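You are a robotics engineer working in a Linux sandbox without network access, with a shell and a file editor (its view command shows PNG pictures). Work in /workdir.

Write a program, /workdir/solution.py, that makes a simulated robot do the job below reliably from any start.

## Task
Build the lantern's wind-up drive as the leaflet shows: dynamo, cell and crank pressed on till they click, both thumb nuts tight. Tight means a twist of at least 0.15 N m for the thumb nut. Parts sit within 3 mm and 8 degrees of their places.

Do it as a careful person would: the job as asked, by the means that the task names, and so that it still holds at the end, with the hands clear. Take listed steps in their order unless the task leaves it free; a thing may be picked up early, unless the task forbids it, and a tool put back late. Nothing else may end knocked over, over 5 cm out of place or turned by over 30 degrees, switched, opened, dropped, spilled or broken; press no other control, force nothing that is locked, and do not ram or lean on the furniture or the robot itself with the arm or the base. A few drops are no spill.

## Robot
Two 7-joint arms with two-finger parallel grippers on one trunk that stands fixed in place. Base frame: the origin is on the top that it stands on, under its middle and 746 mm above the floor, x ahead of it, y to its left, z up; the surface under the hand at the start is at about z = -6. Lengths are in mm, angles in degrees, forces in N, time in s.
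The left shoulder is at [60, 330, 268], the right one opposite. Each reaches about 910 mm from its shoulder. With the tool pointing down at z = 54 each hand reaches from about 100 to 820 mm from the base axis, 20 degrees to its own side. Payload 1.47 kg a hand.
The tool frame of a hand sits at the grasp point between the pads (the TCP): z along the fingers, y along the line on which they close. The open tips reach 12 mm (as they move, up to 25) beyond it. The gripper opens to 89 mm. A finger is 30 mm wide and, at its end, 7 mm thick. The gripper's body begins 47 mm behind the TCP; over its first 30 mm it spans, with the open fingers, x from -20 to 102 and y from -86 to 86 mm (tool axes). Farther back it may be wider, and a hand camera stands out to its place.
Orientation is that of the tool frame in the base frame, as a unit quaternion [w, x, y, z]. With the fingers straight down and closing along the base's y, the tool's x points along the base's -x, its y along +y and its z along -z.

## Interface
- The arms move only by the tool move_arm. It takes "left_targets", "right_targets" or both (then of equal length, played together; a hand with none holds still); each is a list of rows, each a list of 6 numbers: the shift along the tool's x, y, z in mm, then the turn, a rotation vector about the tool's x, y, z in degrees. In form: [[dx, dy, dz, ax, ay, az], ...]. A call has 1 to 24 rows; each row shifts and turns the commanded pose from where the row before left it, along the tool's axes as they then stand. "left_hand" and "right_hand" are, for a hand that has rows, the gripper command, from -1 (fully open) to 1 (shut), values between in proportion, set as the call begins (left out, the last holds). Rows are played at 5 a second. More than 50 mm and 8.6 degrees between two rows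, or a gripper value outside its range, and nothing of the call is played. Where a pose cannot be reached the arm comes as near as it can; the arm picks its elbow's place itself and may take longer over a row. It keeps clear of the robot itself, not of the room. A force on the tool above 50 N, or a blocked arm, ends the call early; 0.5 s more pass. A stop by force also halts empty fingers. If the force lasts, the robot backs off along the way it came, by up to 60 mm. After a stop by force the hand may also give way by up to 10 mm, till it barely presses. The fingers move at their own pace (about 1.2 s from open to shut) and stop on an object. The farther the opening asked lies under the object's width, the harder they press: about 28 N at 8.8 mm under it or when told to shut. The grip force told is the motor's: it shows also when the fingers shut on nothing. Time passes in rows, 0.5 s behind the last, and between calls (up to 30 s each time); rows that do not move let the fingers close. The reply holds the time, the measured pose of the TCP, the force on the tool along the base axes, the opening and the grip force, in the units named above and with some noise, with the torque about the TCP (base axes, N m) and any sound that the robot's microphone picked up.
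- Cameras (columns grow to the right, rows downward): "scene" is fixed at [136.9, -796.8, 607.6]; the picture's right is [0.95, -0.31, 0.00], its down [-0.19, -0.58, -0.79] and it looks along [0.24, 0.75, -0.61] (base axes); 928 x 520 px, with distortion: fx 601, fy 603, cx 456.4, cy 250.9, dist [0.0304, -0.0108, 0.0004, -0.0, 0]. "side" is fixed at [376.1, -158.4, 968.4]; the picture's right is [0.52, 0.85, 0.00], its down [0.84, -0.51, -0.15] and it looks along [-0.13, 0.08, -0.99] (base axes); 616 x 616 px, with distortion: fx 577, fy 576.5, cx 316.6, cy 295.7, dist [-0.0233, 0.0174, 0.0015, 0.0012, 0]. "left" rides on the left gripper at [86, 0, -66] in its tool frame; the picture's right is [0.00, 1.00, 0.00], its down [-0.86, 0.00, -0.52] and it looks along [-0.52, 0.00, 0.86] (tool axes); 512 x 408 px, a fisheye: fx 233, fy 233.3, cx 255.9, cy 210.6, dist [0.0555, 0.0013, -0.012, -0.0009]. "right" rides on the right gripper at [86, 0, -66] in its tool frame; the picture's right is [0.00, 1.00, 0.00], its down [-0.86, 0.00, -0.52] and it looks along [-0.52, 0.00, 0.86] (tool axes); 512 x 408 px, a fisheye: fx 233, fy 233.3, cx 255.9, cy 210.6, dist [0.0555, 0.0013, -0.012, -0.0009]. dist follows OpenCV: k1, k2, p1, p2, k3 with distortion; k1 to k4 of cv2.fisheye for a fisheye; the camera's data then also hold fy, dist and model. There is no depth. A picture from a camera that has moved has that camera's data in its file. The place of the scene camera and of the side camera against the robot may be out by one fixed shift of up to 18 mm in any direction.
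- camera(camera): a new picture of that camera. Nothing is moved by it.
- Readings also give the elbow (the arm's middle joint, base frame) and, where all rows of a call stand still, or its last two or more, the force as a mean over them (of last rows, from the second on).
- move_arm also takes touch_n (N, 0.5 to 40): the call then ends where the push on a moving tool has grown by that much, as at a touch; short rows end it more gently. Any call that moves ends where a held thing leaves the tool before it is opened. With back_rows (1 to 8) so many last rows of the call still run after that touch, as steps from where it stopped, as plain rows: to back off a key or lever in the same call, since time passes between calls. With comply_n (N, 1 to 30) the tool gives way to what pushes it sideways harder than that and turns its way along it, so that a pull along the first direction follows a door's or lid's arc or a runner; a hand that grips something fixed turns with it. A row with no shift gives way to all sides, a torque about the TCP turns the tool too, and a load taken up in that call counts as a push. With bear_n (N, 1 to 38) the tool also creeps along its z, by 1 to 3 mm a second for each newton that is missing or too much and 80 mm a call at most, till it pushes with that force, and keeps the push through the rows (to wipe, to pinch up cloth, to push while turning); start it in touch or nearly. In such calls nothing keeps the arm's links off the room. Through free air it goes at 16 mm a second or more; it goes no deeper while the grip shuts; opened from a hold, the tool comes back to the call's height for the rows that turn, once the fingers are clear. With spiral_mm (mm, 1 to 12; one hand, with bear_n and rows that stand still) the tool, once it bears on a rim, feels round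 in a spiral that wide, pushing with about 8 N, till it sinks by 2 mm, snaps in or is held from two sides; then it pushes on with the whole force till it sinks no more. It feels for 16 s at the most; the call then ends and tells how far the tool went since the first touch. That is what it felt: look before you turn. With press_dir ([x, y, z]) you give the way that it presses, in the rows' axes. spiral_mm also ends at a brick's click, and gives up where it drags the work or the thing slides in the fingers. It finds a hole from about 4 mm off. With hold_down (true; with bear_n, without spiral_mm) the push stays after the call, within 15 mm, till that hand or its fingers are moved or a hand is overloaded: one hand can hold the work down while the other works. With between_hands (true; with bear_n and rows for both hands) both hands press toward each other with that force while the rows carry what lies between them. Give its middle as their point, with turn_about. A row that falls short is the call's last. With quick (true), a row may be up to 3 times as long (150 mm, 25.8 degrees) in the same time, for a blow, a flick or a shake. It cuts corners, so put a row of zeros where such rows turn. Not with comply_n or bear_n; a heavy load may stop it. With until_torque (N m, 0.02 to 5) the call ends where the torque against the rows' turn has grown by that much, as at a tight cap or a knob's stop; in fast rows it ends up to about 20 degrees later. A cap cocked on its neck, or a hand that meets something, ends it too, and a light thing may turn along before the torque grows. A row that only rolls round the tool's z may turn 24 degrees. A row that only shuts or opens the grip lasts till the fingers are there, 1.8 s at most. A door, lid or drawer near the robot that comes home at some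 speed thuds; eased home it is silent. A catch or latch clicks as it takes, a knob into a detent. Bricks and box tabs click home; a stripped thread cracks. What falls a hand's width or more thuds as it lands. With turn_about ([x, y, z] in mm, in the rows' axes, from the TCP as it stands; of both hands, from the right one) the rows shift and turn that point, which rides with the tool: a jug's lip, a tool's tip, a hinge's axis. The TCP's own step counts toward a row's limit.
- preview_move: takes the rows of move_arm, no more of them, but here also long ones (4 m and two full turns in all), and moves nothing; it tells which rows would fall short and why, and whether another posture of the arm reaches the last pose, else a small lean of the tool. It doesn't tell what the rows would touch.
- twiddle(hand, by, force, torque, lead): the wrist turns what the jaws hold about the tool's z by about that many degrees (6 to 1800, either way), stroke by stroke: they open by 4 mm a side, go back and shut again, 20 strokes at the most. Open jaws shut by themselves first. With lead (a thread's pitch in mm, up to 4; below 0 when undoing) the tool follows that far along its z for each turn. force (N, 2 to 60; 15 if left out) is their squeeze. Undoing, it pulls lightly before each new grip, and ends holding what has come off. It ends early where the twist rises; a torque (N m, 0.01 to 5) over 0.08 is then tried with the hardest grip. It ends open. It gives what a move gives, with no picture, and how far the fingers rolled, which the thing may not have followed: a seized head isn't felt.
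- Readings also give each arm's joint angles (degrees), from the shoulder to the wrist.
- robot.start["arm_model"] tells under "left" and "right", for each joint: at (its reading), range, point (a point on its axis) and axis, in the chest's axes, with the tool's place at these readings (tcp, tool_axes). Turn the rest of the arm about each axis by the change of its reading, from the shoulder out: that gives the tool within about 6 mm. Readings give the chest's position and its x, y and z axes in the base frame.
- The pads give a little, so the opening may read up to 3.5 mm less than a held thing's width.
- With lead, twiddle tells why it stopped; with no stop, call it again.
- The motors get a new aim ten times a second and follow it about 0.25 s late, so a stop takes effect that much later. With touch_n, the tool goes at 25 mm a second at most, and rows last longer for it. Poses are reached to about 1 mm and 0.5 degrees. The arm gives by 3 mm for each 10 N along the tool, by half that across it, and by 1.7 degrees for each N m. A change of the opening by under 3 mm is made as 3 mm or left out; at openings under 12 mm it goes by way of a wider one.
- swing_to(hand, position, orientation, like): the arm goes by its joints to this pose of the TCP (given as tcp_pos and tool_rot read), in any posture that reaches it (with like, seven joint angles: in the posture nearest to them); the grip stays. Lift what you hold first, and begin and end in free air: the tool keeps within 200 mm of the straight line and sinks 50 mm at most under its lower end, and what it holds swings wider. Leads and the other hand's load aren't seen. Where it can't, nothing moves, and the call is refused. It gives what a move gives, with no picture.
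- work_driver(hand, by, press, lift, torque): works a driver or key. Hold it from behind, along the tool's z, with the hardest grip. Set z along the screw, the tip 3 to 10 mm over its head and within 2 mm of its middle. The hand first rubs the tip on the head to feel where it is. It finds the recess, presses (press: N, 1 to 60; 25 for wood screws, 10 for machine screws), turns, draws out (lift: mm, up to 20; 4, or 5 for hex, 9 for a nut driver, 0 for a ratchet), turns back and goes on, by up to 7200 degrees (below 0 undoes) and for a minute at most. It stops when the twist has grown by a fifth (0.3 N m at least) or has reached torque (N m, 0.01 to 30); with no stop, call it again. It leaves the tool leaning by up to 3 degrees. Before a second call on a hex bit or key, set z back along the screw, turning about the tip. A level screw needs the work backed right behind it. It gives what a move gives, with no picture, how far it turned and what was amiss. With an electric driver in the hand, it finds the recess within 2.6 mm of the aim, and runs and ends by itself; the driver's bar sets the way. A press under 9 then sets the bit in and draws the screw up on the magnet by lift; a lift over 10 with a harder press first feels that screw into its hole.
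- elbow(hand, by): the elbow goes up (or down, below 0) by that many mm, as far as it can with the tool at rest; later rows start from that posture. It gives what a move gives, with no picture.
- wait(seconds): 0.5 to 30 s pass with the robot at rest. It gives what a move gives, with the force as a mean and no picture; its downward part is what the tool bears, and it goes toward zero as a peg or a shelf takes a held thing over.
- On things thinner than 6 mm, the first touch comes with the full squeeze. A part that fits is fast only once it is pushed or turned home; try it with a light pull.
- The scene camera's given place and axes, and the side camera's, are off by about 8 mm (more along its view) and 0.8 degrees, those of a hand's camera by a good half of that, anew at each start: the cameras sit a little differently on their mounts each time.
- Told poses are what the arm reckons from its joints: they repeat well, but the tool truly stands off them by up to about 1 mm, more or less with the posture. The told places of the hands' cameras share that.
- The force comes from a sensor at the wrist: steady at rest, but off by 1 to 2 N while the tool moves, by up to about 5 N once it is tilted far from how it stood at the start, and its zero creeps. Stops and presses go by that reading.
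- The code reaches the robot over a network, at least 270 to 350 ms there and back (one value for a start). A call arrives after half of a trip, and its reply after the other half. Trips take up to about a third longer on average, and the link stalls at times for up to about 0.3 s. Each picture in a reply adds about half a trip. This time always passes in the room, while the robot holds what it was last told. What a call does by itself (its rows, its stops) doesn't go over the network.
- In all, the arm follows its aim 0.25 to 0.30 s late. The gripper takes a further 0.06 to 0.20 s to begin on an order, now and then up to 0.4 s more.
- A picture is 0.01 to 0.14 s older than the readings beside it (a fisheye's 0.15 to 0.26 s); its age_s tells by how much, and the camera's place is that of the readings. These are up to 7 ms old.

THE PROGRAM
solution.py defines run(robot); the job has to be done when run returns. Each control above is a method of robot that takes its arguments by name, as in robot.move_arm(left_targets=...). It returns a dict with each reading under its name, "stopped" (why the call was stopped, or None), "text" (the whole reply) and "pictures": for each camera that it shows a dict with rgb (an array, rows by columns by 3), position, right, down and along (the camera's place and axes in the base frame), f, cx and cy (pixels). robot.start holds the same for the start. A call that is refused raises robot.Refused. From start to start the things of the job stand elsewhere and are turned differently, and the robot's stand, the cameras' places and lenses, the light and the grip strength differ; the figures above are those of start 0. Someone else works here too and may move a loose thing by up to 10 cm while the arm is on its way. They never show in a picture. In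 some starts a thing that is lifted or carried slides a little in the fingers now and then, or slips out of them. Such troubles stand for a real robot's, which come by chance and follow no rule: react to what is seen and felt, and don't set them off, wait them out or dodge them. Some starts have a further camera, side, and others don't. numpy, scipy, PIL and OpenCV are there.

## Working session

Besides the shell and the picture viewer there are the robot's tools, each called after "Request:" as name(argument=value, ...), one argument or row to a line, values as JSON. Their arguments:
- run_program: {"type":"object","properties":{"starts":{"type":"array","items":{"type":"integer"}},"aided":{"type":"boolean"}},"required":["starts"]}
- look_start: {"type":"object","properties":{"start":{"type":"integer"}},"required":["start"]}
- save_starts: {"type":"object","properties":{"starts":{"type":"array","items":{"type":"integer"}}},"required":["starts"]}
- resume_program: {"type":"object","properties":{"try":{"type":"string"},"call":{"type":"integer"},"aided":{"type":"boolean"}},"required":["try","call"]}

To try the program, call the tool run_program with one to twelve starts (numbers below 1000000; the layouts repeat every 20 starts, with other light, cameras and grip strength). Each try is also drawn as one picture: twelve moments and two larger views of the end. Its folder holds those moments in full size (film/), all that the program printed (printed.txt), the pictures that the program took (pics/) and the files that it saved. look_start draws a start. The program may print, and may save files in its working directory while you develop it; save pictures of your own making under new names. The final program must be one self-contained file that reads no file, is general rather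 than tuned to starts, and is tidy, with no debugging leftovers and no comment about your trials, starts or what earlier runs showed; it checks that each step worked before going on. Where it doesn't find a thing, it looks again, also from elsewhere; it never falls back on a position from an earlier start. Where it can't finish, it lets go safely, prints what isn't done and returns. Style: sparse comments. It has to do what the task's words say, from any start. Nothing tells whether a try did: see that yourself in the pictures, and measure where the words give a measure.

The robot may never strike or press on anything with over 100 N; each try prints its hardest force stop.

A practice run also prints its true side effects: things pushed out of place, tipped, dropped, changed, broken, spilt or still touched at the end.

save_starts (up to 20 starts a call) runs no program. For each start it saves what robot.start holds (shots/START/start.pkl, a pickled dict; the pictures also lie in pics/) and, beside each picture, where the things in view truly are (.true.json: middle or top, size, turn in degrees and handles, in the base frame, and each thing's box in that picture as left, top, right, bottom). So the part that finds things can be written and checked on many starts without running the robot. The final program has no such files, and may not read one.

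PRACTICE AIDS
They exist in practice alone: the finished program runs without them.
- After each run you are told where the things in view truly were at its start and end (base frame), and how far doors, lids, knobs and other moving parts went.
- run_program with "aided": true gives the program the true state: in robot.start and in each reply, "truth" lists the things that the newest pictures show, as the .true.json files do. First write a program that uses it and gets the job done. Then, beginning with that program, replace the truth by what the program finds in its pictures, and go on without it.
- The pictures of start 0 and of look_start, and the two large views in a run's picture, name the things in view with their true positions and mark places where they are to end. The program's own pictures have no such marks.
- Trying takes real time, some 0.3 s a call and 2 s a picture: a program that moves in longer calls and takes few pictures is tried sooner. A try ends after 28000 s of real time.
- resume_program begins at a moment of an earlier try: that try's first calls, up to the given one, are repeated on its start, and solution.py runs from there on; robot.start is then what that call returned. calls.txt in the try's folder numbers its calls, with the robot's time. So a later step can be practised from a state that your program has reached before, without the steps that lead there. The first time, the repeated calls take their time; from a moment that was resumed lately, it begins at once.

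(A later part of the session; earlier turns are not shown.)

```bash
cd /workdir && cat src/a_geom.py src/b_kit.py src/c_arm.py
```

```text
import contextlib
import functools
import itertools
import re

import cv2
import numpy as np
from scipy import ndimage
from scipy.optimize import linprog
from scipy.spatial import cKDTree
from scipy.spatial.transform import Rotation as Rot

X, Y, Z = np.eye(3)
HANDS = ("left", "right")


# ---------------------------------------------------------------- geometry

def unit(v):
    v = np.asarray(v, float)
    return v / (np.linalg.norm(v, axis=-1, keepdims=True) + 1e-12)


def norm(v):
    return np.linalg.norm(v, axis=-1)


def wrap(deg):
    return (deg + 180.0) % 360.0 - 180.0


def ramp(v, low, high):
    return np.clip((v - low) / (high - low), 0, 1)


def shift(*v):
    T = np.eye(4)
    T[:3, 3] = v[0] if len(v) == 1 else v
    return T


def spin(vec):
    T = np.eye(4)
    T[:3, :3] = cv2.Rodrigues(np.radians(np.asarray(vec, float)))[0]
    return T


def turn(axis, deg):
    return spin(unit(axis) * deg)


def inv(T):
    out = np.eye(4)
    out[:3, :3] = T[:3, :3].T
    out[:3, 3] = -T[:3, 3] @ T[:3, :3]
    return out


def apply(T, P):
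    return np.asarray(P, float) @ T[:3, :3].T + T[:3, 3]


def about(point, T):
    return shift(point) @ T @ shift(-np.asarray(point))


def placed(T, point):
    out = T.copy()
    out[:3, 3] = point
    return out


def rotvec(T):
    return Rot.from_matrix(T[:3, :3]).as_rotvec(degrees=True)


def heading(v):
    return float(np.degrees(np.arctan2(v[1], v[0])))


def angle(a, b):
    return float(np.degrees(np.arccos(np.clip(unit(a) @ unit(b), -1, 1))))


def align(a, b):
    axis = np.cross(a, b)
    if norm(axis) < 1e-9:
        axis = np.cross(a, [0.6, 0.8, 0.1])
    return turn(axis, angle(a, b))


def blend(A, B, s):
    return placed(A @ spin(s * rotvec(inv(A) @ B)), A[:3, 3] * (1 - s) + B[:3, 3] * s)


def directions(n):
    z, a = np.linspace(1, -1, n), np.arange(n) * np.pi * (3 - np.sqrt(5))
    return np.stack([np.sqrt(1 - z * z) * np.cos(a), np.sqrt(1 - z * z) * np.sin(a), z], 1)


class Shape:
    """Upright cylinders (x, y, r, z0, z1), boxes (x0, x1, y0, y1, z0, z1) and drawn circles (x, y, r, z)."""

    def __init__(self, cyls=(), boxes=(), circles=()):
        self.cyls = np.array(cyls, float).reshape(-1, 5)
        self.boxes = np.array([np.ravel(box) for box in boxes], float).reshape(-1, 3, 2)
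        self.circles = np.array(circles, float).reshape(-1, 4)

    def plus(self, other, x, y, z):
        return Shape([*self.cyls, *other.cyls + [x, y, 0, z, z]], [*self.boxes, *other.boxes + [[x], [y], [z]]],
                     [*self.circles, *other.circles + [x, y, 0, z]])

    def distances(self, P):
        """Signed distances of the points, a row for each piece."""
        P = np.reshape(P, (-1, 1, 3)).T.copy()
        x, y, r, z0, z1 = self.cyls.T[..., None]
        low, high = self.boxes.T.copy()[..., None]
        beyond = np.array([np.hypot(P[0] - x, P[1] - y) - r, np.maximum(z0 - P[2], P[2] - z1)]), np.maximum(low - P, P - high)
        return np.vstack([np.sqrt((np.maximum(d, 0) ** 2).sum(0)) + np.minimum(d.max(0), 0) for d in beyond])

    def distance(self, P):
        return self.distances(P).min(0).reshape(P.shape[:-1])

    def hits(self, eye, rays, grow=0.0):
        """Ray parameter of the first hit; inf for a miss."""
        d = np.where(np.abs(rays) < 1e-9, 1e-9, rays)[:, None, :]
        near, far = [], []
        if len(self.cyls):
            x, y, r, z0, z1 = self.cyls.T
            ox, oy = eye[0] - x, eye[1] - y
            a = d[..., 0] ** 2 + d[..., 1] ** 2
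            b = d[..., 0] * ox + d[..., 1] * oy
            disc = b * b - a * (ox * ox + oy * oy - (r + grow) ** 2)
            root = np.sqrt(np.maximum(disc, 0))
            t0, t1 = (z0 - grow - eye[2]) / d[..., 2], (z1 + grow - eye[2]) / d[..., 2]
            near.append(np.maximum((-b - root) / a, np.minimum(t0, t1)))
            far.append(np.where(disc > 0, np.minimum((root - b) / a, np.maximum(t0, t1)), -1))
        if len(self.boxes):
            t0, t1 = (self.boxes[:, :, 0] - grow - eye) / d, (self.boxes[:, :, 1] + grow - eye) / d
            near.append(np.minimum(t0, t1).max(-1))
            far.append(np.maximum(t0, t1).min(-1))
        near, far = np.hstack(near), np.hstack(far)
        return np.where((far > near) & (far > 0), near, np.inf).min(1)

    def edges(self, eye, step):
        """Points and tangents of the edges and outlines seen from eye."""
        pts, tan = [], []

        def line(a, b):
            n = max(2, int(norm(b - a) / step))
            pts.append(a + (b - a) * ((np.arange(n) + 0.5) / n)[:, None])
            tan.append(np.tile(unit(b - a), (n, 1)))

        rims = [(x, y, r, z) for x, y, r, z0, z1 in self.cyls for z in (z0, z1)]
        for x, y, r, z in rims + list(self.circles):
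            a = np.linspace(0, 2 * np.pi, max(10, int(2 * np.pi * r / step)), endpoint=False)
            pts.append(np.stack([x + r * np.cos(a), y + r * np.sin(a), z + 0 * a], 1))
            tan.append(np.stack([-np.sin(a), np.cos(a), 0 * a], 1))
        for x, y, r, z0, z1 in self.cyls:
            far = np.hypot(eye[0] - x, eye[1] - y)
            for side in (-1, 1) if far > 1.5 * r else ():
                a = np.arctan2(eye[1] - y, eye[0] - x) + side * np.arccos(r / far)
                foot = np.array([x + r * np.cos(a), y + r * np.sin(a), z0])
                line(foot, foot + Z * (z1 - z0))
        for box in self.boxes:
            corners = np.array(list(itertools.product(*box)))
            for i, bit in itertools.product(range(8), (1, 2, 4)):
                if not i & bit:
                    line(corners[i], corners[i | bit])
        pts, tan = np.vstack(pts), np.vstack(tan)
        seen = self.hits(eye, pts - eye, -0.05) > 1
        return pts[seen], tan[seen]

    def surface(self, step):
        def span(a, b):
            return np.linspace(a, b, max(2, int(np.ceil((b - a) / step)) + 1))

        def ring(r):
            a = np.linspace(0, 2 * np.pi, max(10, int(2 * np.pi * r / step)) if r else 1, endpoint=False)
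            return np.stack([r * np.cos(a), r * np.sin(a), 0 * a], 1)

        pts = []
        for x, y, r, z0, z1 in self.cyls:
            pts += [ring(r) + [x, y, z] for z in span(z0, z1)]
            pts += [ring(inner) + [x, y, z] for inner in span(0, r)[:-1] for z in (z0, z1)]
        for box, axis, side in itertools.product(self.boxes, range(3), (0, 1)):
            grid = [box[i, side:side + 1] if i == axis else span(*box[i]) for i in range(3)]
            pts.append(np.stack(np.meshgrid(*grid), -1).reshape(-1, 3))
        pts = np.vstack(pts)
        return pts[self.distance(pts) > -0.1]


# ---------------------------------------------------------------- pictures

def sample(img, uv):
    flat = np.ascontiguousarray(uv, np.float32).reshape(-1, 2)
    rows = np.pad(flat, ((0, -len(flat) % 256 + 256), (0, 0))).reshape(-1, 256, 2)
    out = cv2.remap(img, rows, None, cv2.INTER_LINEAR)
    return out.reshape((-1,) + img.shape[2:])[:len(flat)].reshape(uv.shape[:-1] + img.shape[2:])


class Lens:
    def __init__(self, pic):
        self.f = np.array([pic["f"], pic["fy"]])
        self.c = np.array([pic["cx"], pic["cy"]])
        self.k = np.array(pic["dist"])
        self.size = pic["rgb"].shape[:2]

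    def bend(self, t):
        t2, k = t * t, self.k
        return 1 + t2 * (k[0] + t2 * (k[1] + t2 * (k[2] + t2 * k[3])))

    def project(self, P):
        r = np.hypot(P[..., 0], P[..., 1]) + 1e-9
        t = np.minimum(np.arctan2(r, P[..., 2]), 1.5)
        return P[..., :2] * (t * self.bend(t) / r)[..., None] * self.f + self.c

    def rays(self, uv):
        xy = (np.asarray(uv, float) - self.c) / self.f
        t = r = np.clip(norm(xy), 1e-9, 1.4)
        for _ in range(6):
            t = r / self.bend(t)
        return np.concatenate([unit(xy) * np.sin(t)[..., None], np.cos(t)[..., None]], -1)


def told_pose(pic):
    T = shift(pic["position"])
    T[:3, :3] = Rot.from_matrix(np.stack([pic["right"], pic["down"], pic["along"]], 1)).as_matrix()
    return T


# ---------------------------------------------------------------- the kit
# Frame axes: x along the gear train towards the crank, y towards the leaflet, z up from the board.

FLOOR, POST_TOP, STUD_TOP, POST_X = 6.0, 61.5, 76.0, 90.0
BOSSES = ((-22.5, 29.0), (10.0, 39.0), (42.5, 49.0))
FRAME = Shape(
    [(s * POST_X, 0, 8, FLOOR, POST_TOP) for s in (-1, 1)]
    + [(s * POST_X, 0, 3, POST_TOP, STUD_TOP) for s in (-1, 1)]
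    + [(x, 0, 5.6, FLOOR, top) for x, top in BOSSES]
    + [(-55, 0, 17.2, FLOOR, 12), (-60, -34, 12, FLOOR, 16)],
    [(-106, 106, -50, 50, 0, FLOOR), (-106, 106, -50, -48, 0, 8.5), (-106, 106, 48, 50, 0, 8.5)],
    [(x, 0, 3.2, top) for x, top in BOSSES] + [(-55, 0, 14.8, 12), (-60, -34, 9.6, 16)])
FRAME_BASE, FRAME_LABEL = Shape(boxes=FRAME.boxes), Shape(boxes=[(8, 82, -42, -30, 0, 13)])
BUSHES = [(x, -140.0) for x in (-125, -170, -215)]
HOLDERS = Shape([(x, y, 10, 0, 20) for x, y in BUSHES], [(x - 4, x + 4, -165, -115, 0, 12) for x in (-45, 95)],
                [(x, y, 4, 20) for x, y in BUSHES])
GROUND = Shape(boxes=[(-260, 260, -200, 330, -200, 0), (-3000, 3000, -3000, 3000, -600, -9), *HOLDERS.boxes])
LEAFLET, LEAFLET_MARGIN = Shape(boxes=[(-212, 212, 0, 8, 0, 303)]), Shape(boxes=[(-220, 220, -9, 8, -5, 310)])
LEAFLET_PLACE = shift(0, 132, 0) @ turn(X, -28)


class Kind:
    """A sort of part. The hold is its width, the height of the finger tips on it, and that of a slanted grip."""

    def __init__(self, name, shape, paints, hold, rough=0.0):
        self.name, self.shape, self.paints, self.rough = name, shape, paints, rough
        self.width, self.tips, self.waist = hold
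        self.colour = max(paints, key=lambda paint: paint != "steel")
        self.points = shape.surface(3.0)
        self.height = self.points[:, 2].max()
        self.crown = self.points[norm(self.points[:, :2]) < 4, 2].max()
        self.middle = np.round(self.points.min(0) + self.points.max(0)) / 2
        self.radius = norm(self.points - self.middle).max()
        self.round = not len(shape.boxes)
        self.area = np.mean([len(P) * area for P, _, area in map(self.faces, 400 * directions(12))])
        self.attitudes = [align(Z, way) for way in directions(140)] if self.round else [
            turn(Z, yaw) @ turn(Y, pitch) @ turn(X, roll)
            for yaw, pitch, roll in itertools.product(range(0, 360, 18), (-16, 0, 16), range(0, 360, 30))]

    def faces(self, eye):
        """Evenly spaced points as seen from eye, the piece each lies on, and the area each stands for."""
        steps = np.linspace(-self.radius, self.radius, 17)
        grid = np.stack(np.meshgrid(steps, steps, [0.0]), -1).reshape(-1, 3)
        rays = apply(align(Z, self.middle - eye), grid) + self.middle - eye
        far = self.shape.hits(eye, rays)
        P = eye + rays[np.isfinite(far)] * far[np.isfinite(far), None]
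        return P, self.shape.distances(P).argmin(0), (steps[1] - steps[0]) ** 2


WHEEL = (0, 0, 25, 0, 8)
GEAR = Shape([WHEEL, (0, 0, 7.6, 8, 19)], circles=[(0, 0, 3, 0), (0, 0, 3, 19)])
YELLOW = Kind("yellow gear", GEAR, ("yellow",) * 2, (49, 1.8, 4), 0.9)
BLUE = Kind("blue gear", GEAR, ("blue",) * 2, (49, 1.8, 4), 0.9)
WHITE = Kind("white gear", Shape([WHEEL, (0, 0, 5.5, 8, 30), (0, 0, 4, 30, 38)]), ("white",) * 3, (49, 1.8, 4), 0.9)
DYNAMO = Kind("dynamo", Shape([(0, 0, 13.8, 0, 20), (0, 0, 8, 23.5, 32)]), ("steel", "brass"), (28, 11, 16))
CELL = Kind("cell", Shape([(0, 0, 9, 0, 33.6), (0, 0, 7, 33.6, 34)]), ("green", "steel"), (18, 21, 26))
NUT = Kind("thumb nut", Shape([(0, 0, 12, 0, 10.6)], circles=[(0, 0, 3.3, 0), (0, 0, 3.3, 10.6)]), ("brass",),
           (23.5, 2.5, 8))
CRANK = Kind("crank", Shape([(0, 0, 10, 0, 15.5), (36, 0, 7, 6, 27.5)], [(8, 39.5, -6, 6, 0, 6)], [(0, 0, 4, 0)]),
             ("black",) * 3, (20, 3, 13))
AXLE = Kind("axle", Shape([(0, 0, 3, 0, 65.6)]), ("steel",), (6, 46, 48))
PLATE_HOLES = ((-POST_X, 3.5), (BOSSES[0][0], 3.5), (BOSSES[1][0], 3.5), (BOSSES[2][0], 6.5), (POST_X, 3.5))
PLATE = Kind("top plate", Shape(boxes=[(-102.3, 102.3, -15, 15, 0, 5)],
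                                circles=[(x, 0, r, z) for x, r in PLATE_HOLES for z in (0, 5)]), ("steel",), (30, -1, 2.5))
COVERED_FRAME = FRAME.plus(PLATE.shape, 0, 0, POST_TOP)
STOCK = [(AXLE, (x, y, 0)) for x, y in BUSHES] + [(PLATE, (25, -140, 12))]
STOCKED_HOLDERS = functools.reduce(lambda whole, item: whole.plus(item[0].shape, *item[1]), STOCK, HOLDERS)


class Seat:
    """Where a part belongs on the frame, and the height at which it starts to slide on."""

    def __init__(self, kind, place, entry, clicks=False):
        self.kind, self.pose, self.depth, self.clicks = kind, shift(*place), entry - place[2], clicks


AXLE_TOP, SHAFT_TOP, PLATE_TOP = FLOOR + 66, BOSSES[2][1] + 38, POST_TOP + 5
SEATS = [
    Seat(DYNAMO, (-55, 0, FLOOR), 12, clicks=True),
    Seat(CELL, (-60, -34, FLOOR), 16, clicks=True),
    *(Seat(AXLE, (x, 0, FLOOR), top) for x, top in BOSSES),
    *(Seat(kind, (x, 0, top), AXLE_TOP) for kind, (x, top) in zip((YELLOW, BLUE, WHITE), BOSSES)),
    Seat(PLATE, (0, 0, POST_TOP), STUD_TOP),
    *(Seat(NUT, (x, 0, PLATE_TOP), STUD_TOP) for x in (-POST_X, POST_X)),
    Seat(CRANK, (BOSSES[2][0], 0, SHAFT_TOP - 6), SHAFT_TOP, clicks=True),
]


# ---------------------------------------------------------------- arms

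DOWN = turn(Y, 180)
FULL_OPEN = 88.8
STILL = [0.0] * 6
WRIST = (0, 0, -247)


class Trouble(Exception):
    weight = 1


class NoWay(Trouble):
    """A move was found impossible before it began."""


class Unseen(Trouble):
    """A thing does not show clearly where it should be."""


class Lost(Unseen):
    """A part does not show anywhere."""
    weight = 3


class Stuck(Trouble):
    """Many moves have brought a part no nearer to its place."""
    weight = 6


def tip_reach(opening):
    """How far the finger tips stand beyond the TCP."""
    return np.sqrt(55.0 ** 2 - (opening / 2 - 9) ** 2) - 29.9


class Chain:
    def __init__(self, model, chest):
        self.at = np.array(model["at"])
        self.low, self.high = np.array(model["range"]).T
        self.points = apply(chest, model["point"])
        self.axes = unit(model["axis"]) @ chest[:3, :3].T
        tool = shift(model["tcp"])
        tool[:3, :3] = Rot.from_matrix(np.transpose(model["tool_axes"])).as_matrix()
        self.tool = chest @ tool

    def forward(self, q):
        turns = Rot.from_rotvec(self.axes * np.radians(q - self.at)[:, None]).as_matrix()
        T, points, axes = np.eye(4), np.zeros((7, 3)), np.zeros((7, 3))
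        for i in range(7):
            points[i], axes[i] = T[:3, :3] @ self.points[i] + T[:3, 3], T[:3, :3] @ self.axes[i]
            T[:3, :3] = T[:3, :3] @ turns[i]
            T[:3, 3] = points[i] - T[:3, :3] @ self.points[i]
        return T @ self.tool, points, axes

    def solve(self, T, seed):
        """Joint angles for T that keep the seed's upper-arm roll, or None."""
        q = np.array(seed, float)
        for _ in range(25):
            now, points, axes = self.forward(q)
            err = np.r_[(T[:3, 3] - now[:3, 3]) / 300, np.radians(rotvec(T @ inv(now)))]
            if np.abs(err).max() < 2e-4:
                return q
            J = np.hstack([np.cross(axes, now[:3, 3] - points) / 300, axes]).T
            J[:, 2] = 0
            dq = np.degrees(J.T @ np.linalg.solve(J @ J.T + 1e-3 * np.eye(6), err))
            q += dq * min(1, 35 / np.abs(dq[:6]).max())
        return None

    def margin(self, q):
        return np.minimum(q - self.low, self.high - q)

    def posture(self, T):
        """Joint angles for T with the elbow up, or None."""
        way = heading(apply(T, WRIST) - self.points[0]) * np.sign(self.axes[0, 2])
        q = np.array([way, 0, 0, 125, 0, 60, 0], float)
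        q[6] = heading((inv(self.forward(q)[0]) @ T)[:3, 0]) * np.sign(self.axes[6] @ self.tool[:3, 2])
        q = self.solve(T, q)
        return None if q is None else np.where([1, 0, 0, 0, 1, 0, 1], wrap(q), q)


def thinned(start, poses, mm, degrees):
    """Leave out the poses that lie on the way between two near ones."""
    kept = [start]
    for T, after in zip(poses, poses[1:]):
        a, b = inv(kept[-1]) @ T, inv(kept[-1]) @ after
        detour = norm(a[:3, 3]) + norm(b[:3, 3] - a[:3, 3]) - norm(b[:3, 3])
        if detour > mm / 60 or norm(b[:3, 3]) > mm or norm(rotvec(b)) > degrees:
            kept.append(T)
    return kept[1:] + poses[-1:]


def rows_between(A, B, step):
    way, twist = B[:3, 3] - A[:3, 3], rotvec(inv(A) @ B)
    n = int(np.ceil(max(norm(way) / step, norm(twist) / 8) - 1e-4))
    return [np.r_[way @ (A @ spin(twist * i / n))[:3, :3], twist] / n for i in range(n)]


class Arm:
    def __init__(self, robot, name, readings, sounds):
        self.robot, self.name, self.readings, self.sounds = robot, name, readings, sounds
        chest = shift(readings["chest position"])
        chest[:3, :3] = np.transpose(readings["chest axes"])
        self.chain = Chain(readings["arm_model"][name], chest)
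        self.shoulder = self.chain.points[0]
        self.aim = self.pose
        self.load = None

    def read(self, key):
        return np.array(self.readings[f"{self.name}_{key}"], float)

    @property
    def pose(self):
        T = shift(self.read("tcp_pos"))
        T[:3, :3] = Rot.from_quat(np.roll(self.read("tool_rot"), -1)).as_matrix()
        return T

    @property
    def joints(self):
        """The elbow-up posture for the present pose; the arm may hold its elbow a little aside from that."""
        told, q = self.read("joint angles"), self.chain.posture(self.pose)
        return told if q is None else np.r_[q[:6], told[6] + wrap(q[6] - told[6])]

    @property
    def opening(self):
        return float(self.read("opening"))

    def call(self, control, **args):
        try:
            reply = getattr(self.robot, control)(**args)
        except self.robot.Refused as why:
            raise Trouble(f"{control} was refused: {why}")
        self.readings.update(reply)
        for line in re.findall("^heard:(.*)", reply["text"], re.M):
            self.sounds += re.findall("[a-z]+", line)
        if self.load and self.opening < 0.6 * self.load.width:
            raise Trouble(f"the {self.load.thing.kind.name} slipped out")
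        return reply

    def play(self, rows, opening=None, control="move_arm", **options):
        options[self.name + "_targets"] = [[float(v) for v in row] for row in rows]
        if opening is not None:
            options[self.name + "_hand"] = float(np.clip(1 - 2 * opening / FULL_OPEN, -1, 1))
        return self.call(control, **options)

    def grip(self, opening):
        self.play([STILL], opening)

    def rest(self):
        self.call("wait", seconds=0.5)

    def raise_elbow(self):
        if self.read("elbow")[2] < self.chain.forward(self.joints)[1][3, 2] - 30:
            self.call("elbow", hand=self.name, by=200)

    def reset_posture(self):
        self.call("swing_to", hand=self.name, position=self.read("tcp_pos").tolist(),
                  orientation=self.read("tool_rot").tolist(), like=wrap(self.joints).tolist())
        self.aim = self.pose

    def is_at(self, T, mm=3.0):
        return norm(self.pose[:3, 3] - T[:3, 3]) < mm and norm(rotvec(inv(self.pose) @ T)) < 2

    def can_follow(self, poses):
        poses = [self.aim] + thinned(self.aim, poses, 90, 25)
        steps = [inv(A) @ B for A, B in zip(poses, poses[1:25])]
        return "short" not in self.play([np.r_[T[:3, 3], rotvec(T)] for T in steps], control="preview_move")["text"]

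    def follow(self, poses, step=35.0, **options):
        """Play rows through the poses. Returns why it stopped, or None."""
        poses, stopped = [self.aim] + thinned(self.aim, poses, step, 8), None
        rows = [row for A, B in zip(poses, poses[1:]) for row in rows_between(A, B, step)]
        for batch in np.array_split(rows, -(-len(rows) // 24)) if rows else ():
            stopped = self.play(batch, **options)["stopped"]
            if stopped or "out of reach" in self.readings["text"]:
                break
        self.aim = poses[-1].copy() if self.is_at(poses[-1], 2.0) and not stopped else self.pose
        return stopped

    def reach(self, poses):
        stopped = self.follow(poses)
        if not stopped and not self.is_at(poses[-1], 2.0) and self.is_at(poses[-1], 15.0):
            stopped = self.follow(poses[-1:])
        if stopped or not self.is_at(poses[-1]):
            raise Trouble(stopped or f"the {self.name} arm fell short")

    def steer(self, T, step=5.0, **options):
        """Go by the measured pose, which takes up what the joints lag."""
        self.aim = self.pose
        return self.follow([T], step, **options)

    def rise(self, mm, step=12.0, **options):
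        return self.follow([shift(0, 0, mm) @ self.aim], step, **options)

    def push(self, force):
        """Bear straight down for a moment, then ease off; returns the height and the force under load."""
        self.play([STILL] * 6, bear_n=force, press_dir=(-self.pose[2, :3]).tolist())
        self.aim, height, felt = self.pose, self.pose[2, 3], self.read("ft_force")
        self.rise(0.4 * max(felt[2], 0))
        self.aim = self.pose
        return height, felt
```

```bash
cd /workdir && cat src/h_grasp.py
```

```text
# ---------------------------------------------------------------- grasps

LEANS = (-66, -57, -45, -33, -20, -10, 0, 10, 20, 33, 45, 57, 66)
CLEARANCES = (0.85, 0.1, -0.7)


class Grasp:
    """A tool pose in the axes of a part that lies at a pose, with the place between the pads that it closes on."""

    def __init__(self, cost, pose, tool, point, width):
        self.cost, self.pose, self.tool, self.point, self.width = cost, pose, tool, np.array(point, float), width
        self.lean = angle(tool[:3, 2], -Z)


class Stance:
    """How an arm stands over a tool pose: posture, finger opening and the height it comes down from."""

    def __init__(self, cost, tool, joints, opening, rise):
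        self.cost, self.tool, self.joints, self.opening, self.rise = cost, tool, joints, opening, rise
        self.hover = shift(0, 0, rise) @ tool


class Plan:
    """A pick, and stances at the part's seat (direct) or at a free spot to set it down."""

    def __init__(self, arm, grasp, pick, places, direct, extra=0.0):
        def bother(place):
            return place.cost + np.abs(place.joints - pick.joints).max() / 250

        self.arm, self.grasp, self.pick, self.places, self.direct = arm, grasp, pick, sorted(places, key=bother), direct
        self.cost = grasp.cost + pick.cost + bother(self.places[0]) + extra


def cheapest_first(options):
    return sorted(filter(None, options), key=lambda option: option.cost)


def top_grasps(thing):
    """Grasps across an upright part; a leaning hand takes it with the low corner of its pads."""
    kind = thing.kind
    level = heading(thing.pose[2, :3]) if kind.round and thing.tilt > 1 else 0
    for yaw, lean, higher, along in itertools.product(range(0, 360, 15 if kind.round else 180), range(-30, 31, 10),
                                                      (0, 1.2, 2.6), (0, -25, 25, -50, 50) if kind is PLATE else (0,)):
        aside = np.clip(0.5 * lean, -8, 8)
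        height = kind.tips + higher + (15 - abs(aside)) * np.sin(np.radians(abs(lean)))
        tool = shift(along, 0, height) @ turn(Z, level + yaw) @ DOWN @ turn(Y, lean) @ shift(aside, 0, -tip_reach(kind.width))
        cost = 12 * abs((thing.pose @ tool)[2, 1]) + higher + abs(lean) / 10 + bool(lean) + abs(along) / 8
        yield Grasp(cost, thing.pose, tool, [along, 0, min(height + 4, kind.height)], kind.width)


def rod_grasps(thing):
    """Grasps whose finger tips reach just under the middle of a lying axle: across it, or from end to end."""
    holds = [(0.08 * abs(along - 33), along, 0, 0, 0) for along in (33, 43, 53, 63, 70, 75)]
    holds += [(2 + (lean / 45) ** 2, along, 0, lean, 15) for along in (6, 30, 48, 54, 60) for lean in (10, 20, 28, 36, 45, 55)]
    holds += [(9 + abs(lean) / 20, AXLE.middle[2], 90, lean, 15 * np.sign(lean)) for lean in (-35, -15, 15, 35)]
    holds += [(4 + (aside / 11) ** 4, AXLE.middle[2], 90, 0, aside) for aside in (-16, -14, -11, -6, 0, 6, 11, 14, 16)]
    for end, (cost, along, yaw, lean, aside), depth, roll in itertools.product((1, -1), holds, (0.8, 1.7, 3.5, 6), (0, 180)):
        z = end * thing.pose[:3, 2]
        pose = shift(thing.centre) @ turn(Z, heading(-z)) @ turn(Y, -angle(z, Z)) @ shift(-AXLE.middle)
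        width = AXLE.height if yaw else AXLE.width
        tool = shift(-depth, 0, along) @ turn(Y, -90 - lean) @ turn(Z, yaw) @ shift(-aside, 0, -tip_reach(width))
        yield Grasp(cost + 4 / depth - 2, pose, tool @ turn(Z, roll), along * Z, width)


def slanted_grasps(thing, space):
    """Grasps with the pads upright and the hand leaning about them, each as deep as the ground allows."""
    kind, pose = thing.kind, thing.pose
    if kind is CRANK:
        holds = [(X, [16.5, 0, kind.waist], 53), (Z, [0, 0, 7.7], 15.5), (Y, [0, 0, 9], 20), (Y, [36, 0, 14], 14)]
    elif kind is PLATE:
        holds = [hold for x in (0, -40, 40) for hold in ((Y, [x, 0, 2.5], 30), (Z, [x, 9 * np.sign(pose[2, 1]), 2.5], 5))]
    else:
        yaws = heading(pose[2, :3]) + np.array([0, 45, 90, 135] if abs(pose[2, 2]) > 0.9 else [0, -12, 12])
        holds = [(turn(Z, yaw)[:3, 1], z * Z, kind.width) for yaw in yaws for z in {kind.waist, min(kind.waist, 8)}]
        holds.append((Z, kind.middle, kind.height))
    for (axis, point, width), sign in itertools.product(holds, (1, -1)):
        y = sign * pose[:3, :3] @ axis
        if abs(y[2]) > 0.55:
            continue
        R = np.eye(4)
        x = unit(np.cross(Z, y))
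        R[:3, :3] = np.stack([x, y, np.cross(x, y)], 1)
        pads = Shape(boxes=finger_boxes(width)[:2] + finger_boxes(width + 8)[:2]).surface(8.0)
        for lean, aside in itertools.product(LEANS, range(-10, 11, 2)):
            tool = placed(R @ turn(Y, lean), apply(pose, point)) @ shift(-aside, 0, -tip_reach(width))
            depths = np.arange(1.5, 12.1, 0.5)
            free = space.room(apply(tool, pads + depths[:, None, None] * Z), 2.5).min(1)
            depths = depths[np.minimum.accumulate(free) > 1.2]
            if len(depths):
                cost = 10 * abs(y[2]) + 12 / min(depths[-1], 15 - abs(aside)) + (lean / 60) ** 4 - 1
                cost += kind.round * max(kind.waist - point[2], 0) / 4
                yield Grasp(cost, pose, inv(pose) @ tool @ shift(0, 0, depths[-1]), point, width)


def stand_ups(kind, grasp):
    """Attitudes in which the grasp can let go of the part over the origin: (cost, pose)."""
    tool = grasp.pose @ grasp.tool
    y = unit(tool[:3, 1] * [1, 1, 0])
    level = placed(align(tool[:3, 1], y) @ grasp.pose, 0)
    tilt = heading([level[2, 2], np.cross(Z, level[:3, 2]) @ y])
    length = level[:3, 2 if kind.round else 0]
    flat = align(length, length * [1, 1, 0]) @ level
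    if kind is PLATE and grasp.width == kind.height:
        ways = [(10.0, flat @ turn(X, lean)) for lean in (-35, 35)]
    elif kind is AXLE or abs(grasp.tool[2, 1]) > 0.5:
        ways = [(20.0, flat)]
    else:
        topple = np.degrees(np.arctan2(kind.width, kind.height))
        lefts = [(0, 0.0), (0.3 * topple, 50 / topple), (0.6 * topple, 130 / topple), (0.75 * topple, 12.0)]
        ways = [(cost, turn(y, sign * left - tilt) @ level) for left, cost in lefts + [(90, 20.0)] * (abs(tilt) > 60)
                for sign in (1, -1) if left <= abs(tilt) + 10 and (sign * tilt >= 0 or abs(tilt) > 150)]
        ways += [(40.0, level)] * (abs(tilt) > 100)
    corners = hand_shape(int(grasp.width), int(grasp.width) + 10).corners
    for cost, T in ways:
        T = shift(*-apply(T, kind.middle)[:2], -apply(T, kind.points)[:, 2].min()) @ T
        lean = angle((T @ grasp.tool)[:3, 2], -Z)
        fall = max(1.6 - apply(T @ grasp.tool, corners)[:, 2].min(), 0)
        if lean < 72 and fall < 9:
            yield cost + 0.5 * fall + (lean / 60) ** 4, shift(0, 0, fall) @ T


class Planner(Scene):
    def __init__(self, robot):
        super().__init__(robot)
        self.tried, self.clearance = [], CLEARANCES[0]

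    def stance(self, arm, T, width, space, slacks, rise):
        for slack in slacks:
            gaps = [space.hand_gap(T, width, width + slack)]
            if min(gaps[0]) > self.clearance:
                gaps += [space.hand_gap(shift(0, 0, up) @ T, width, width + slack) for up in np.linspace(0, rise, 4)[1:]]
            if np.min(gaps) > self.clearance:
                strain, joints = self.posture(arm, [shift(0, 0, rise) @ T, T], space)
                cost = strain + 0.4 * (slacks[0] - slack) + 0.4 * max(6 - min(gaps)[0], 0)
                return None if joints is None else Stance(cost, T, joints, width + slack, rise)
        return None

    def pick_stance(self, arm, thing, grasp, space):
        T = grasp.pose @ grasp.tool
        low = apply(T, hand_shape(int(grasp.width)).corners)[:, 2].min()
        rise = apply(thing.pose, thing.kind.points)[:, 2].max() - low + 12
        stance = self.stance(arm, T, grasp.width, space, (14, 9, 5, 3) if thing.kind is AXLE else (14, 9, 5), rise)
        for old in self.tried if stance else ():
            far, turned = norm(T[:3, 3] - old[:3, 3]), norm(rotvec(inv(old) @ T))
            stance.cost += 3 * (far < 15 and turned < 35) + 5 * (far < 4 and turned < 7)
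        return stance

    def seat_stances(self, arm, seat, grasp, space):
        home, kind = self.frame @ seat.pose, seat.kind
        rise = next(up for up in np.arange(seat.depth + 9, 400, 2)
                    if all(space.gap(kind.shape, kind.points, shift(0, 0, z) @ home)[0] > 0.9 for z in (up - 8, up)))
        stances = cheapest_first(self.stance(arm, home @ turn(Z, yaw) @ grasp.tool, grasp.width, space, (9, 6), rise)
                                 for yaw in range(0, 360, 15 if kind.round else 360))
        for stance in stances:
            outwards = (self.frame[:3, 0] * seat.pose[0, 3]) @ stance.tool[:3, 0]
            stance.cost += (abs(seat.pose[0, 3]) - outwards) / 200
        return stances

    def direct_plans(self, arm, thing, seat):
        kind, space, plans, places = thing.kind, self.space(thing), [], {}
        flat_axle = kind is AXLE and abs(thing.tilt - 90) < 0.02
        grasps = top_grasps(thing) if thing.tilt < 33 else rod_grasps(thing) if flat_axle else ()
        for grasp in cheapest_first(grasps):
            if len(plans) > 5 and grasp.cost + 0.5 > min(plan.cost - plan.places[0].cost for plan in plans):
                break
            pick = grasp.lean < (1 if kind is NUT else 65) and self.pick_stance(arm, thing, grasp, space)
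            alike = tuple(grasp.tool[2].round(2)) if kind.round else grasp
            if pick and alike not in places:
                places[alike] = self.seat_stances(arm, seat, grasp, space)
            if pick and places[alike]:
                plans.append(Plan(arm, grasp, pick, places[alike], True))
        return plans

    def free_spots(self, thing, space):
        spots = apply(self.board, list(itertools.product(range(-215, 216, 43), range(-160, 81, 40), [0])))
        room = np.array([norm(space.points[:, :2] - spot[:2]).min() for spot in spots]) - min(thing.kind.radius, 35)
        cost = np.maximum(45 - room, 0) / 10 + norm(spots - thing.centre) / 400 + np.maximum(290 - spots[:, 0], 0) / 50
        cost += 5 * (norm(spots - thing.centre) < 50) + np.maximum(130 - space.leaflet_gap(spots), 0) / 25
        return [(cost[i], spots[i]) for i in np.argsort(cost)[:8] if room[i] > 8]

    def regrasp_plans(self, arm, thing):
        """Ways to stand the part up on a free spot of the board."""
        kind, space, plans, picks, tried = thing.kind, self.space(thing), [], {}, 0
        spots = self.free_spots(thing, space)
        grasps = list(top_grasps(thing)) if thing.tilt < 33 else []
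        if thing.tilt > 5 or kind is not AXLE and self.clearance < CLEARANCES[0]:
            grasps += rod_grasps(thing) if kind is AXLE else slanted_grasps(thing, space)
        ways = [(grasp.cost + cost, grasp, T) for grasp in grasps for cost, T in stand_ups(kind, grasp)]
        for cost, grasp, T in sorted(ways, key=lambda way: way[0]):
            bar = sorted([plan.cost for plan in plans] + [np.inf] * 3)[2]
            if cost + 1.5 > bar or tried > 16:
                break
            if grasp not in picks:
                picks[grasp] = self.pick_stance(arm, thing, grasp, space)
            if not picks[grasp] or cost + picks[grasp].cost + 1.5 > bar:
                continue
            tried, places = tried + 1, []
            for far, spot in spots:
                if len(places) > 2 and far + 1 > min(place.cost for place in places):
                    break
                poses = [shift(spot) @ turn(Z, yaw) @ T for yaw in range(0, 360, 30)]
                for place in cheapest_first(
                        self.stance(arm, pose @ grasp.tool, grasp.width, space, (10,), kind.height + 15)
                        for pose in poses if space.gap(kind.shape, kind.points, pose)[0] > 8):
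                    place.cost += far + 2 * max((place.tool @ inv(grasp.tool))[:, 2] @ self.board[:, 1], 0)
                    places.append(place)
            if places:
                plans.append(Plan(arm, grasp, picks[grasp], places, False, cost - grasp.cost + 4))
        return plans

    def plans(self, thing, seat, arms):
        """Ways to bring the part to the seat, or else to a free spot, the best first; the first arm is preferred."""
        plans, clearances = [], list(CLEARANCES)
        while clearances and not plans:
            self.clearance = clearances.pop(0)
            for direct, (rank, arm) in itertools.product((True, False) if seat else (False,), enumerate(arms)):
                if not plans or plans[0].cost > (2 if direct else 7) + 2 * rank:
                    self.use(arm)
                    for plan in self.direct_plans(arm, thing, seat) if direct else self.regrasp_plans(arm, thing):
                        plan.cost += 1.5 * rank
                        plans = cheapest_first(plans + [plan])
        return plans
```

```bash
cd /workdir && cat src/i_job.py
```

```text
# ---------------------------------------------------------------- the job

PITCH = 1.0
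TIGHT, AMPLY_TIGHT = 0.165, 0.2
PATIENCE = 18
PROBES = [r * turn(Z, a)[:2, 0] for r, step in ((0, 360), (1.2, 60), (2.4, 30)) for a in range(0, 360, step)]


class Load:
    """A thing in a hand: its pose in tool axes, the opening on it, and the stance it was picked in."""

    def __init__(self, thing, held, width, origin):
        self.thing, self.held, self.width, self.origin = thing, held, width, origin


class Job(Planner):
    def __init__(self, robot):
        super().__init__(robot)
        self.arm, self.done = self.arms["right"], []

    def offset(self, seat, T):
        return inv(self.frame @ seat.pose) @ T

    def take_stance(self, arm, stances, space):
        for stance in stances[:8]:
            with contextlib.suppress(NoWay):
                self.go(arm, stance.hover, space, stance.joints, [stance.tool])
                return stance
        raise NoWay(f"no free way for the {arm.name} arm")

    def confirm(self, arm, thing):
        """A last look at the part from just above it."""
        kind, view, solids = thing.kind, self.snap(arm), self.solids(thing)
        pose = fit_part([view], kind, thing.pose, solids, (0.5, 0.5, 0.01, 0.01, 0.01, 0.3), (3, 2, 1.5))
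        count, score = edge_score(view, kind.shape, pose, solids, kind.rough)
        self.robot.note('pregrasp', kind.name, count, score, pose[:3, 3] - thing.pose[:3, 3])  #dbg
        if count > 25 and score < 0.15 * self.strictness:
            raise Unseen(f"the {kind.name} has moved")
        if count > 25:
            thing.pose = pose

    def reach_under(self, arm, thing):
        """Lower the finger tips to the ground beside a lying axle, which also tells its height."""
        if arm.rise(-3.5, 0.5, touch_n=3):
            arm.rest()
            error = self.space().hand_gap(arm.pose, arm.opening)[1]
            self.robot.note('under', error)  #dbg
            thing.pose = shift(0, 0, error * (abs(error) < 2)) @ thing.pose

    def pick(self, thing, plan):
        arm, kind, grasp, rod = plan.arm, thing.kind, plan.grasp, is_rod(thing.kind, thing.pose)
        self.use(arm)
        self.open_to(arm, plan.pick.opening)
        self.take_stance(arm, [plan.pick], self.space())
        self.arm, thing.pose = arm, grasp.pose
        self.robot.note('plan', thing.kind.name, arm.name, plan.direct, [plan.grasp.cost, plan.pick.cost, plan.places[0].cost], 'lean', angle(plan.pick.tool[:3, 2], -Z), angle(plan.places[0].tool[:3, 2], -Z), 'left', angle((plan.places[0].tool @ inv(grasp.tool))[:3, 2], Z), grasp.point, grasp.width)  #dbg
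        if not rod:
            self.confirm(arm, thing)
        T = thing.pose @ grasp.tool
        arm.steer(shift(0, 0, plan.pick.rise - 8) @ T, touch_n=5) or arm.steer(T, touch_n=5)
        if not arm.is_at(T, 1.8):
            raise Trouble(f"something is in the way at the {kind.name}")
        if rod and grasp.width == kind.width:
            self.reach_under(arm, thing)
        arm.grip(0)
        if abs(arm.opening - grasp.width) > min(3.5, 0.27 * grasp.width):
            arm.grip(plan.pick.opening)
            self.forget(thing)
            raise Trouble(f"the fingers missed the {kind.name}")
        self.last_seen.pop(kind, None)
        held = inv(arm.pose) @ thing.pose
        point = apply(held, grasp.point)
        held = shift(0, -point[1], 0) @ about(point, align((held @ grasp.tool)[:3, 1], Y)) @ held
        arm.load = Load(thing, held, arm.opening, Stance(0, arm.pose, plan.pick.joints, plan.pick.opening, plan.pick.rise))
        self.snap(arm)  #dbg

    def release(self, arm, stance):
        load, arm.load = arm.load, None
        load.thing.pose = arm.pose @ load.held
        arm.grip(stance.opening)
        arm.rise(stance.rise + 15)

    def set_down(self, arm, stances):
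        stance = self.take_stance(arm, stances, self.space(arm.load.thing))
        arm.steer(shift(0, 0, 8) @ stance.tool, touch_n=4) or arm.steer(stance.tool, 1.2, touch_n=4)
        elsewhere = [other for other in stances if norm(other.tool[:3, 3] - stance.tool[:3, 3]) > 70]
        if elsewhere and not arm.is_at(stance.tool, 6):
            return self.set_down(arm, elsewhere)
        self.release(arm, stance)

    def insert(self, arm, seat, goal, probes):
        """Lower the part onto its seat. Where it bears on a rim, lift it and try beside, the way the rim pushed."""
        def left():
            return self.offset(seat, arm.pose @ arm.load.held)[2, 3]

        def slides_on():
            if left() > 1 and seat.kind is not NUT:
                arm.rise(-left() - 1, 4.0, touch_n=5)
                where('down')  #dbg
            for _ in range(3):
                if left() > 1.5 and seat.depth > 12:
                    arm.push(8)
                    arm.rise(-left() - 1, 4.0, touch_n=5)
                    where('down')  #dbg
            return seat.depth < 12 or left() < seat.depth - 12

        def where(tag):  #dbg
            self.robot.note(tag, self.offset(seat, arm.pose @ arm.load.held)[:3, 3], rotvec(arm.pose @ inv(home)))  #dbg

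        home, rim = self.frame @ goal @ inv(arm.load.held), seat.depth
        free, untried, hints = arm.read("ft_force"), list(PROBES), []
        for _ in range(probes):
            aside = untried.pop(np.argmin(norm(untried - np.mean(hints, 0)) + 0.8 * norm(untried)) if hints else 0)
            for up, step in ((left() - 1, 5), (seat.depth + 4.5, 2), (seat.depth + 2, 2), (seat.depth - 3.4, 1)):
                if up < left() - 0.5 and arm.steer(shift(*aside, up) @ home, step, touch_n=3.5):
                    break
            where('probe' if hints else 'entry')  #dbg
            if left() > seat.depth - 2.1:
                hints.append(aside + 1.5 * unit((arm.push(8)[1] - free)[:2]))
                where('push')  #dbg
            if left() < rim - 2.1 and slides_on():
                return True
            rim = np.clip(left(), rim, seat.depth + 2.5)
            arm.rise(max(seat.depth - left(), 0) + 4, 2.0)
        return False

    def is_in_boss(self, arm, seat):
        """Whether the lowered axle went into its boss, and not down beside it."""
        self.track_frame([self.snap(arm)])
        self.robot.note('inboss', self.offset(seat, arm.pose @ arm.load.held)[:3, 3])  #dbg
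        return norm(self.offset(seat, arm.pose @ arm.load.held)[:2, 3]) < 4

    def mount(self, arm, seat, plan):
        thing = arm.load.thing
        stance = self.take_stance(arm, plan.places, self.space(thing))
        goal = seat.pose @ turn(Z, heading(self.offset(seat, stance.tool @ inv(plan.grasp.tool))[:, 0]))
        self.sounds.clear()
        for probes in (4, 7, 11, 15):
            arm.rest()
            view = self.snap(arm)
            arm.load.held = fit_held(view, thing.kind, arm.load.held)
            thing.pose = view.tool @ arm.load.held
            self.track_frame([view])
            if self.insert(arm, seat, goal, probes) and (seat.kind is not AXLE or self.is_in_boss(arm, seat)):
                break
            arm.rise(stance.hover[2, 3] - arm.aim[2, 3], 5.0)
        else:
            raise Trouble(f"the {seat.kind.name} does not find its place")
        if thing.kind is NUT:
            self.screw(arm, 300)
        self.release(arm, stance)
        thing.seat = seat
        thing.pose = shift(0, 0, max(self.offset(seat, thing.pose)[2, 3], 0) * (seat.depth < 12)) @ self.frame @ goal
        self.check(arm, thing)

    def check(self, arm, thing):
        """Look at a part on its seat, from other sides too if it shows poorly; returns its height over the seat."""
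        kind, views = thing.kind, []
        for enough in (0.3, 0.26, 0.2):
            views.append(self.look(arm, thing.centre, min(kind.radius, 45), views, at=thing) if views else self.snap(arm))
            self.track_frame(views)
            solids = self.solids(thing)
            if kind is AXLE and gapes(views[-1], apply(self.frame @ thing.seat.pose, thing.seat.depth * Z), solids):
                break
            pose = fit_part(views, kind, thing.pose, solids, (0.1, 0.1, 2, 0.1, 0.1, 3))
            self.robot.note('seated', kind.name, len(views), mean_score(views, kind.shape, pose, solids, kind.rough), self.offset(thing.seat, pose)[:3, 3], heading(self.offset(thing.seat, pose)[:, 0]))  #dbg
            if mean_score(views, kind.shape, pose, solids, kind.rough) > enough * self.strictness:
                thing.pose = pose
                return self.offset(thing.seat, pose)[2, 3]
        thing.seat = None
        raise Unseen(f"the {kind.name} does not sit in its place")

    def stand_over(self, arm, point, opening, yaws=None):
        """Bring the upright finger tips 8 mm over the point; returns the pose with them at it."""
        self.open_to(arm, opening)
        space, stances = self.space(), []
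        for yaw in range(0, 360, 20) if yaws is None else yaws:
            T = shift(point + tip_reach(opening) * Z) @ turn(Z, heading(self.frame[:, 0]) + yaw) @ DOWN
            strain, q = self.posture(arm, [shift(0, 0, 8) @ T], space)
            if q is not None:
                stances.append(Stance(strain + abs(q[6] - arm.joints[6]) / 200 + (abs(q[6]) > 120), T, q, opening, 8))
        return self.take_stance(arm, cheapest_first(stances), space).tool

    def clicked(self):
        return [sound for sound in self.sounds if sound in ("snap", "click", "pop")][-1:] in (["snap"], ["click"])

    def press_home(self, arm, thing):
        home = self.frame @ thing.seat.pose
        left = max(thing.pose[2, 3] - home[2, 3], 0)
        T = shift(0, 0, -left) @ self.stand_over(arm, apply(home, (thing.kind.crown + left) * Z), 0)
        arm.steer(shift(0, 0, -2) @ T, 1.5, touch_n=3)
        for force in (16, 27, 38, 38):
            left = arm.push(force)[0] - T[2, 3]
            self.robot.note('press', force, left, self.sounds)  #dbg
            if self.clicked() and left < 2:
                break
        thing.pose = placed(thing.pose, home[:3, 3] + max(left, 0) * Z)
        arm.rise(35)
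        self.open_to(arm, 45)
        self.check(arm, thing)
        if abs(left) > 2.8 or not self.clicked():
            raise Trouble(f"the {thing.kind.name} has not clicked home")

    def square_crank(self, arm, thing):
        """Bring the knob into line with the frame between the closing fingers."""
        x, _, radius, _, top = CRANK.shape.cyls[1]
        T = self.stand_over(arm, apply(self.frame @ thing.seat.pose, [x, 0, top - 8]), 50, (0, 180))
        if arm.steer(T, 2.0, touch_n=4):
            raise Trouble("something is in the way at the crank's knob")
        arm.grip(2 * radius + 1)
        arm.grip(45)
        arm.rise(35)
        thing.pose = self.frame @ thing.seat.pose
        self.check(arm, thing)

    def screw(self, arm, degrees):
        reply = arm.call("twiddle", hand=arm.name, by=degrees, force=15 if degrees > 0 else 40,
                         torque=0.06 if degrees > 0 else 0.4, lead=PITCH * float(np.sign(degrees)))
        arm.aim = arm.pose
        if arm.opening < NUT.width + 4:
            arm.grip(NUT.width + 10)
        return reply["stopped"]

    def wring(self, arm):
        """Roll the hard-gripped nut a little at a time; returns the twist that it withstood."""
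        arm.rest()
        free, twists = arm.read("wrist_torque")[2], [0.0]
        arm.grip(0)
        while len(twists) < 8 and sorted(twists)[-2:][0] < AMPLY_TIGHT:
            arm.play([[0, 0, 0, 0, 0, 1.2]] * 3 + [STILL] * 3)
            twists.append(arm.read("wrist_torque")[2] - free)
        self.robot.note('twists', free, twists)  #dbg
        arm.grip(NUT.width + 10)
        arm.aim = arm.pose
        return sorted(twists)[-2]

    def tighten(self, arm, thing):
        seat, opening, tips = thing.seat, NUT.width + 10, NUT.tips + 1

        def straddle():
            left = np.clip(self.offset(seat, thing.pose)[2, 3], 0, seat.depth)
            arm.steer(self.stand_over(arm, apply(self.frame @ seat.pose, (left + tips) * Z), opening), 2.0, touch_n=4)

        def look():
            left = self.offset(seat, arm.pose)[2, 3] - tips - tip_reach(opening)
            thing.pose = self.frame @ seat.pose @ shift(0, 0, max(left, 0))
            arm.rise(35)
            return self.check(arm, thing)

        for _ in range(4):
            straddle()
            stopped, gap = self.screw(arm, 1150), look()
            if stopped:
                break
        twist = 0.0
        for _ in range(2):
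            if twist < AMPLY_TIGHT:
                straddle()
                twist, gap = max(twist, self.wring(arm)), min(gap, look())
        if twist < TIGHT:
            raise Trouble("a thumb nut is not tight")
        if gap > 3.5:
            straddle()
            self.screw(arm, -400)
            raise Trouble("a thumb nut has jammed on its stud")

    def approach(self, thing, seat):
        """Inspect the part with the arm that is likely to take it."""
        arms = self.arms_for(thing.centre)
        self.arm = next((plan.arm for plan in self.plans(thing, seat, arms)), arms[0])
        try:
            self.inspect(self.arm, thing)
        except NoWay:
            self.arm = self.other(self.arm)
            self.inspect(self.arm, thing)

    def carry(self, thing, seat):
        """Bring the part onto the seat, or to a free spot; returns whether it could be taken."""
        for plan in self.plans(thing, seat, [self.arm, self.other(self.arm)])[:8]:
            self.tried.append(plan.pick.tool)
            try:
                self.pick(thing, plan)
            except NoWay:
                self.robot.note('noway', plan.arm.name, plan.cost)  #dbg
                continue
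            if plan.direct:
                self.mount(plan.arm, seat, plan)
            else:
                self.set_down(plan.arm, plan.places)
            return True
        return False

    def make_room(self, thing):
        """Move away a loose part that lies close beside this one."""
        def gap(other):
            return other.kind.shape.distance(apply(inv(other.pose) @ thing.pose, thing.kind.points)).min()

        for other in sorted(self.things, key=gap):
            if other is not thing and not other.seat and gap(other) < 20:
                self.approach(other, None)
                if self.carry(other, None):
                    return True
        return False

    def advance(self, seat):
        """Bring a loose part onto the seat, or into a better position for that."""
        def aside(thing):
            return norm(self.offset(seat, thing.pose)[:2, 3])

        if seat.kind in self.missing():
            self.search(seat.kind)
        for thing in sorted(self.loose(seat.kind), key=lambda thing: (aside(thing) > 25, thing.tilt < 15)):
            self.approach(thing, seat)
            height = abs(self.offset(seat, thing.pose)[2, 3])
            slack = (5, seat.depth + 3, 15) if seat.kind is NUT else (3, 3 if seat.depth > 12 else seat.depth - 1.5, 6)
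            if seat.kind is not AXLE and all(np.less([aside(thing), height, thing.tilt], slack)):
                thing.seat = seat
            if thing.seat or self.carry(thing, seat) or self.make_room(thing):
                return
            if seat.kind.colour == "steel":
                self.forget(thing)
        raise Trouble(f"no way to take hold of the {seat.kind.name}")

    def empty_hand(self, arm):
        """Put back what the hand still holds, and lift it into free air."""
        load = arm.load
        if load:
            with contextlib.suppress(Trouble):
                arm.rest()
                self.back_off(arm, self.space(load.thing))
                self.set_down(arm, [load.origin])
        if arm.load:
            arm.load, load.thing.pose = None, arm.pose @ load.held
            self.lose(load.thing)
            if arm.opening > 0.6 * load.width:
                arm.rise(-arm.pose[2, 3], 4.0, touch_n=4)
                arm.grip(load.width + 10)
        self.back_off(arm, self.space())

    def fit(self, seat):
        moves = 0
        while not (thing := next((thing for thing in self.things if thing.seat is seat), None)):
            if (moves := moves + 1) > 6:
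                raise Stuck(f"the {seat.kind.name} does not come upright")
            self.advance(seat)
        if seat.clicks:
            self.press_home(self.arm, thing)
        if seat.kind is CRANK:
            self.square_crank(self.arm, thing)
        if seat.kind is NUT:
            self.tighten(self.arm, thing)
        thing.pose = self.frame @ seat.pose

    def persist(self, step, *args):
        """Carry out a step; after a mishap, clear the hands, look again and go on from there."""
        self.tried, self.strictness, patience = [], 1.0, PATIENCE
        while True:
            try:
                return step(*args)
            except Trouble as trouble:
                self.robot.note('TROUBLE', trouble)  #dbg
                patience -= trouble.weight
                if patience <= 0:
                    raise
                print(f"Trying again: {trouble}")
                self.strictness *= 0.85 if isinstance(trouble, Unseen) else 1
                self.recover(isinstance(trouble, NoWay))

    def recover(self, change_hands):
        for arm in self.arms.values() if self.frame is not None else ():
            with contextlib.suppress(Trouble):
                self.empty_hand(arm)
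        if len(self.levels) == len(self.arms):
            self.arm = self.other(self.arm) if change_hands else self.arm
            with contextlib.suppress(Trouble):
                self.refind_frame(self.arm)

    def build(self):
        self.persist(self.survey)
        for seat in SEATS:
            self.persist(self.fit, seat)
            self.done.append(seat)

    def stand_clear(self):
        for arm in (self.arm, self.other(self.arm)) if self.frame is not None else ():
            with contextlib.suppress(Trouble):
                self.empty_hand(arm)
                self.park(arm, self.space())


def run(robot):
    robot = Spy(robot)  #dbg
    job = Job(robot)
    try:
        job.build()
        print("Done: the drive is built, its three press fits have clicked and both nuts are tight.")
    except Trouble as trouble:
        left = ", ".join(seat.kind.name for seat in SEATS if seat not in job.done)
        print(f"Stopped because {trouble}. Not fitted: {left}.")
    finally:
        job.stand_clear()
        robot.close()  #dbg
```

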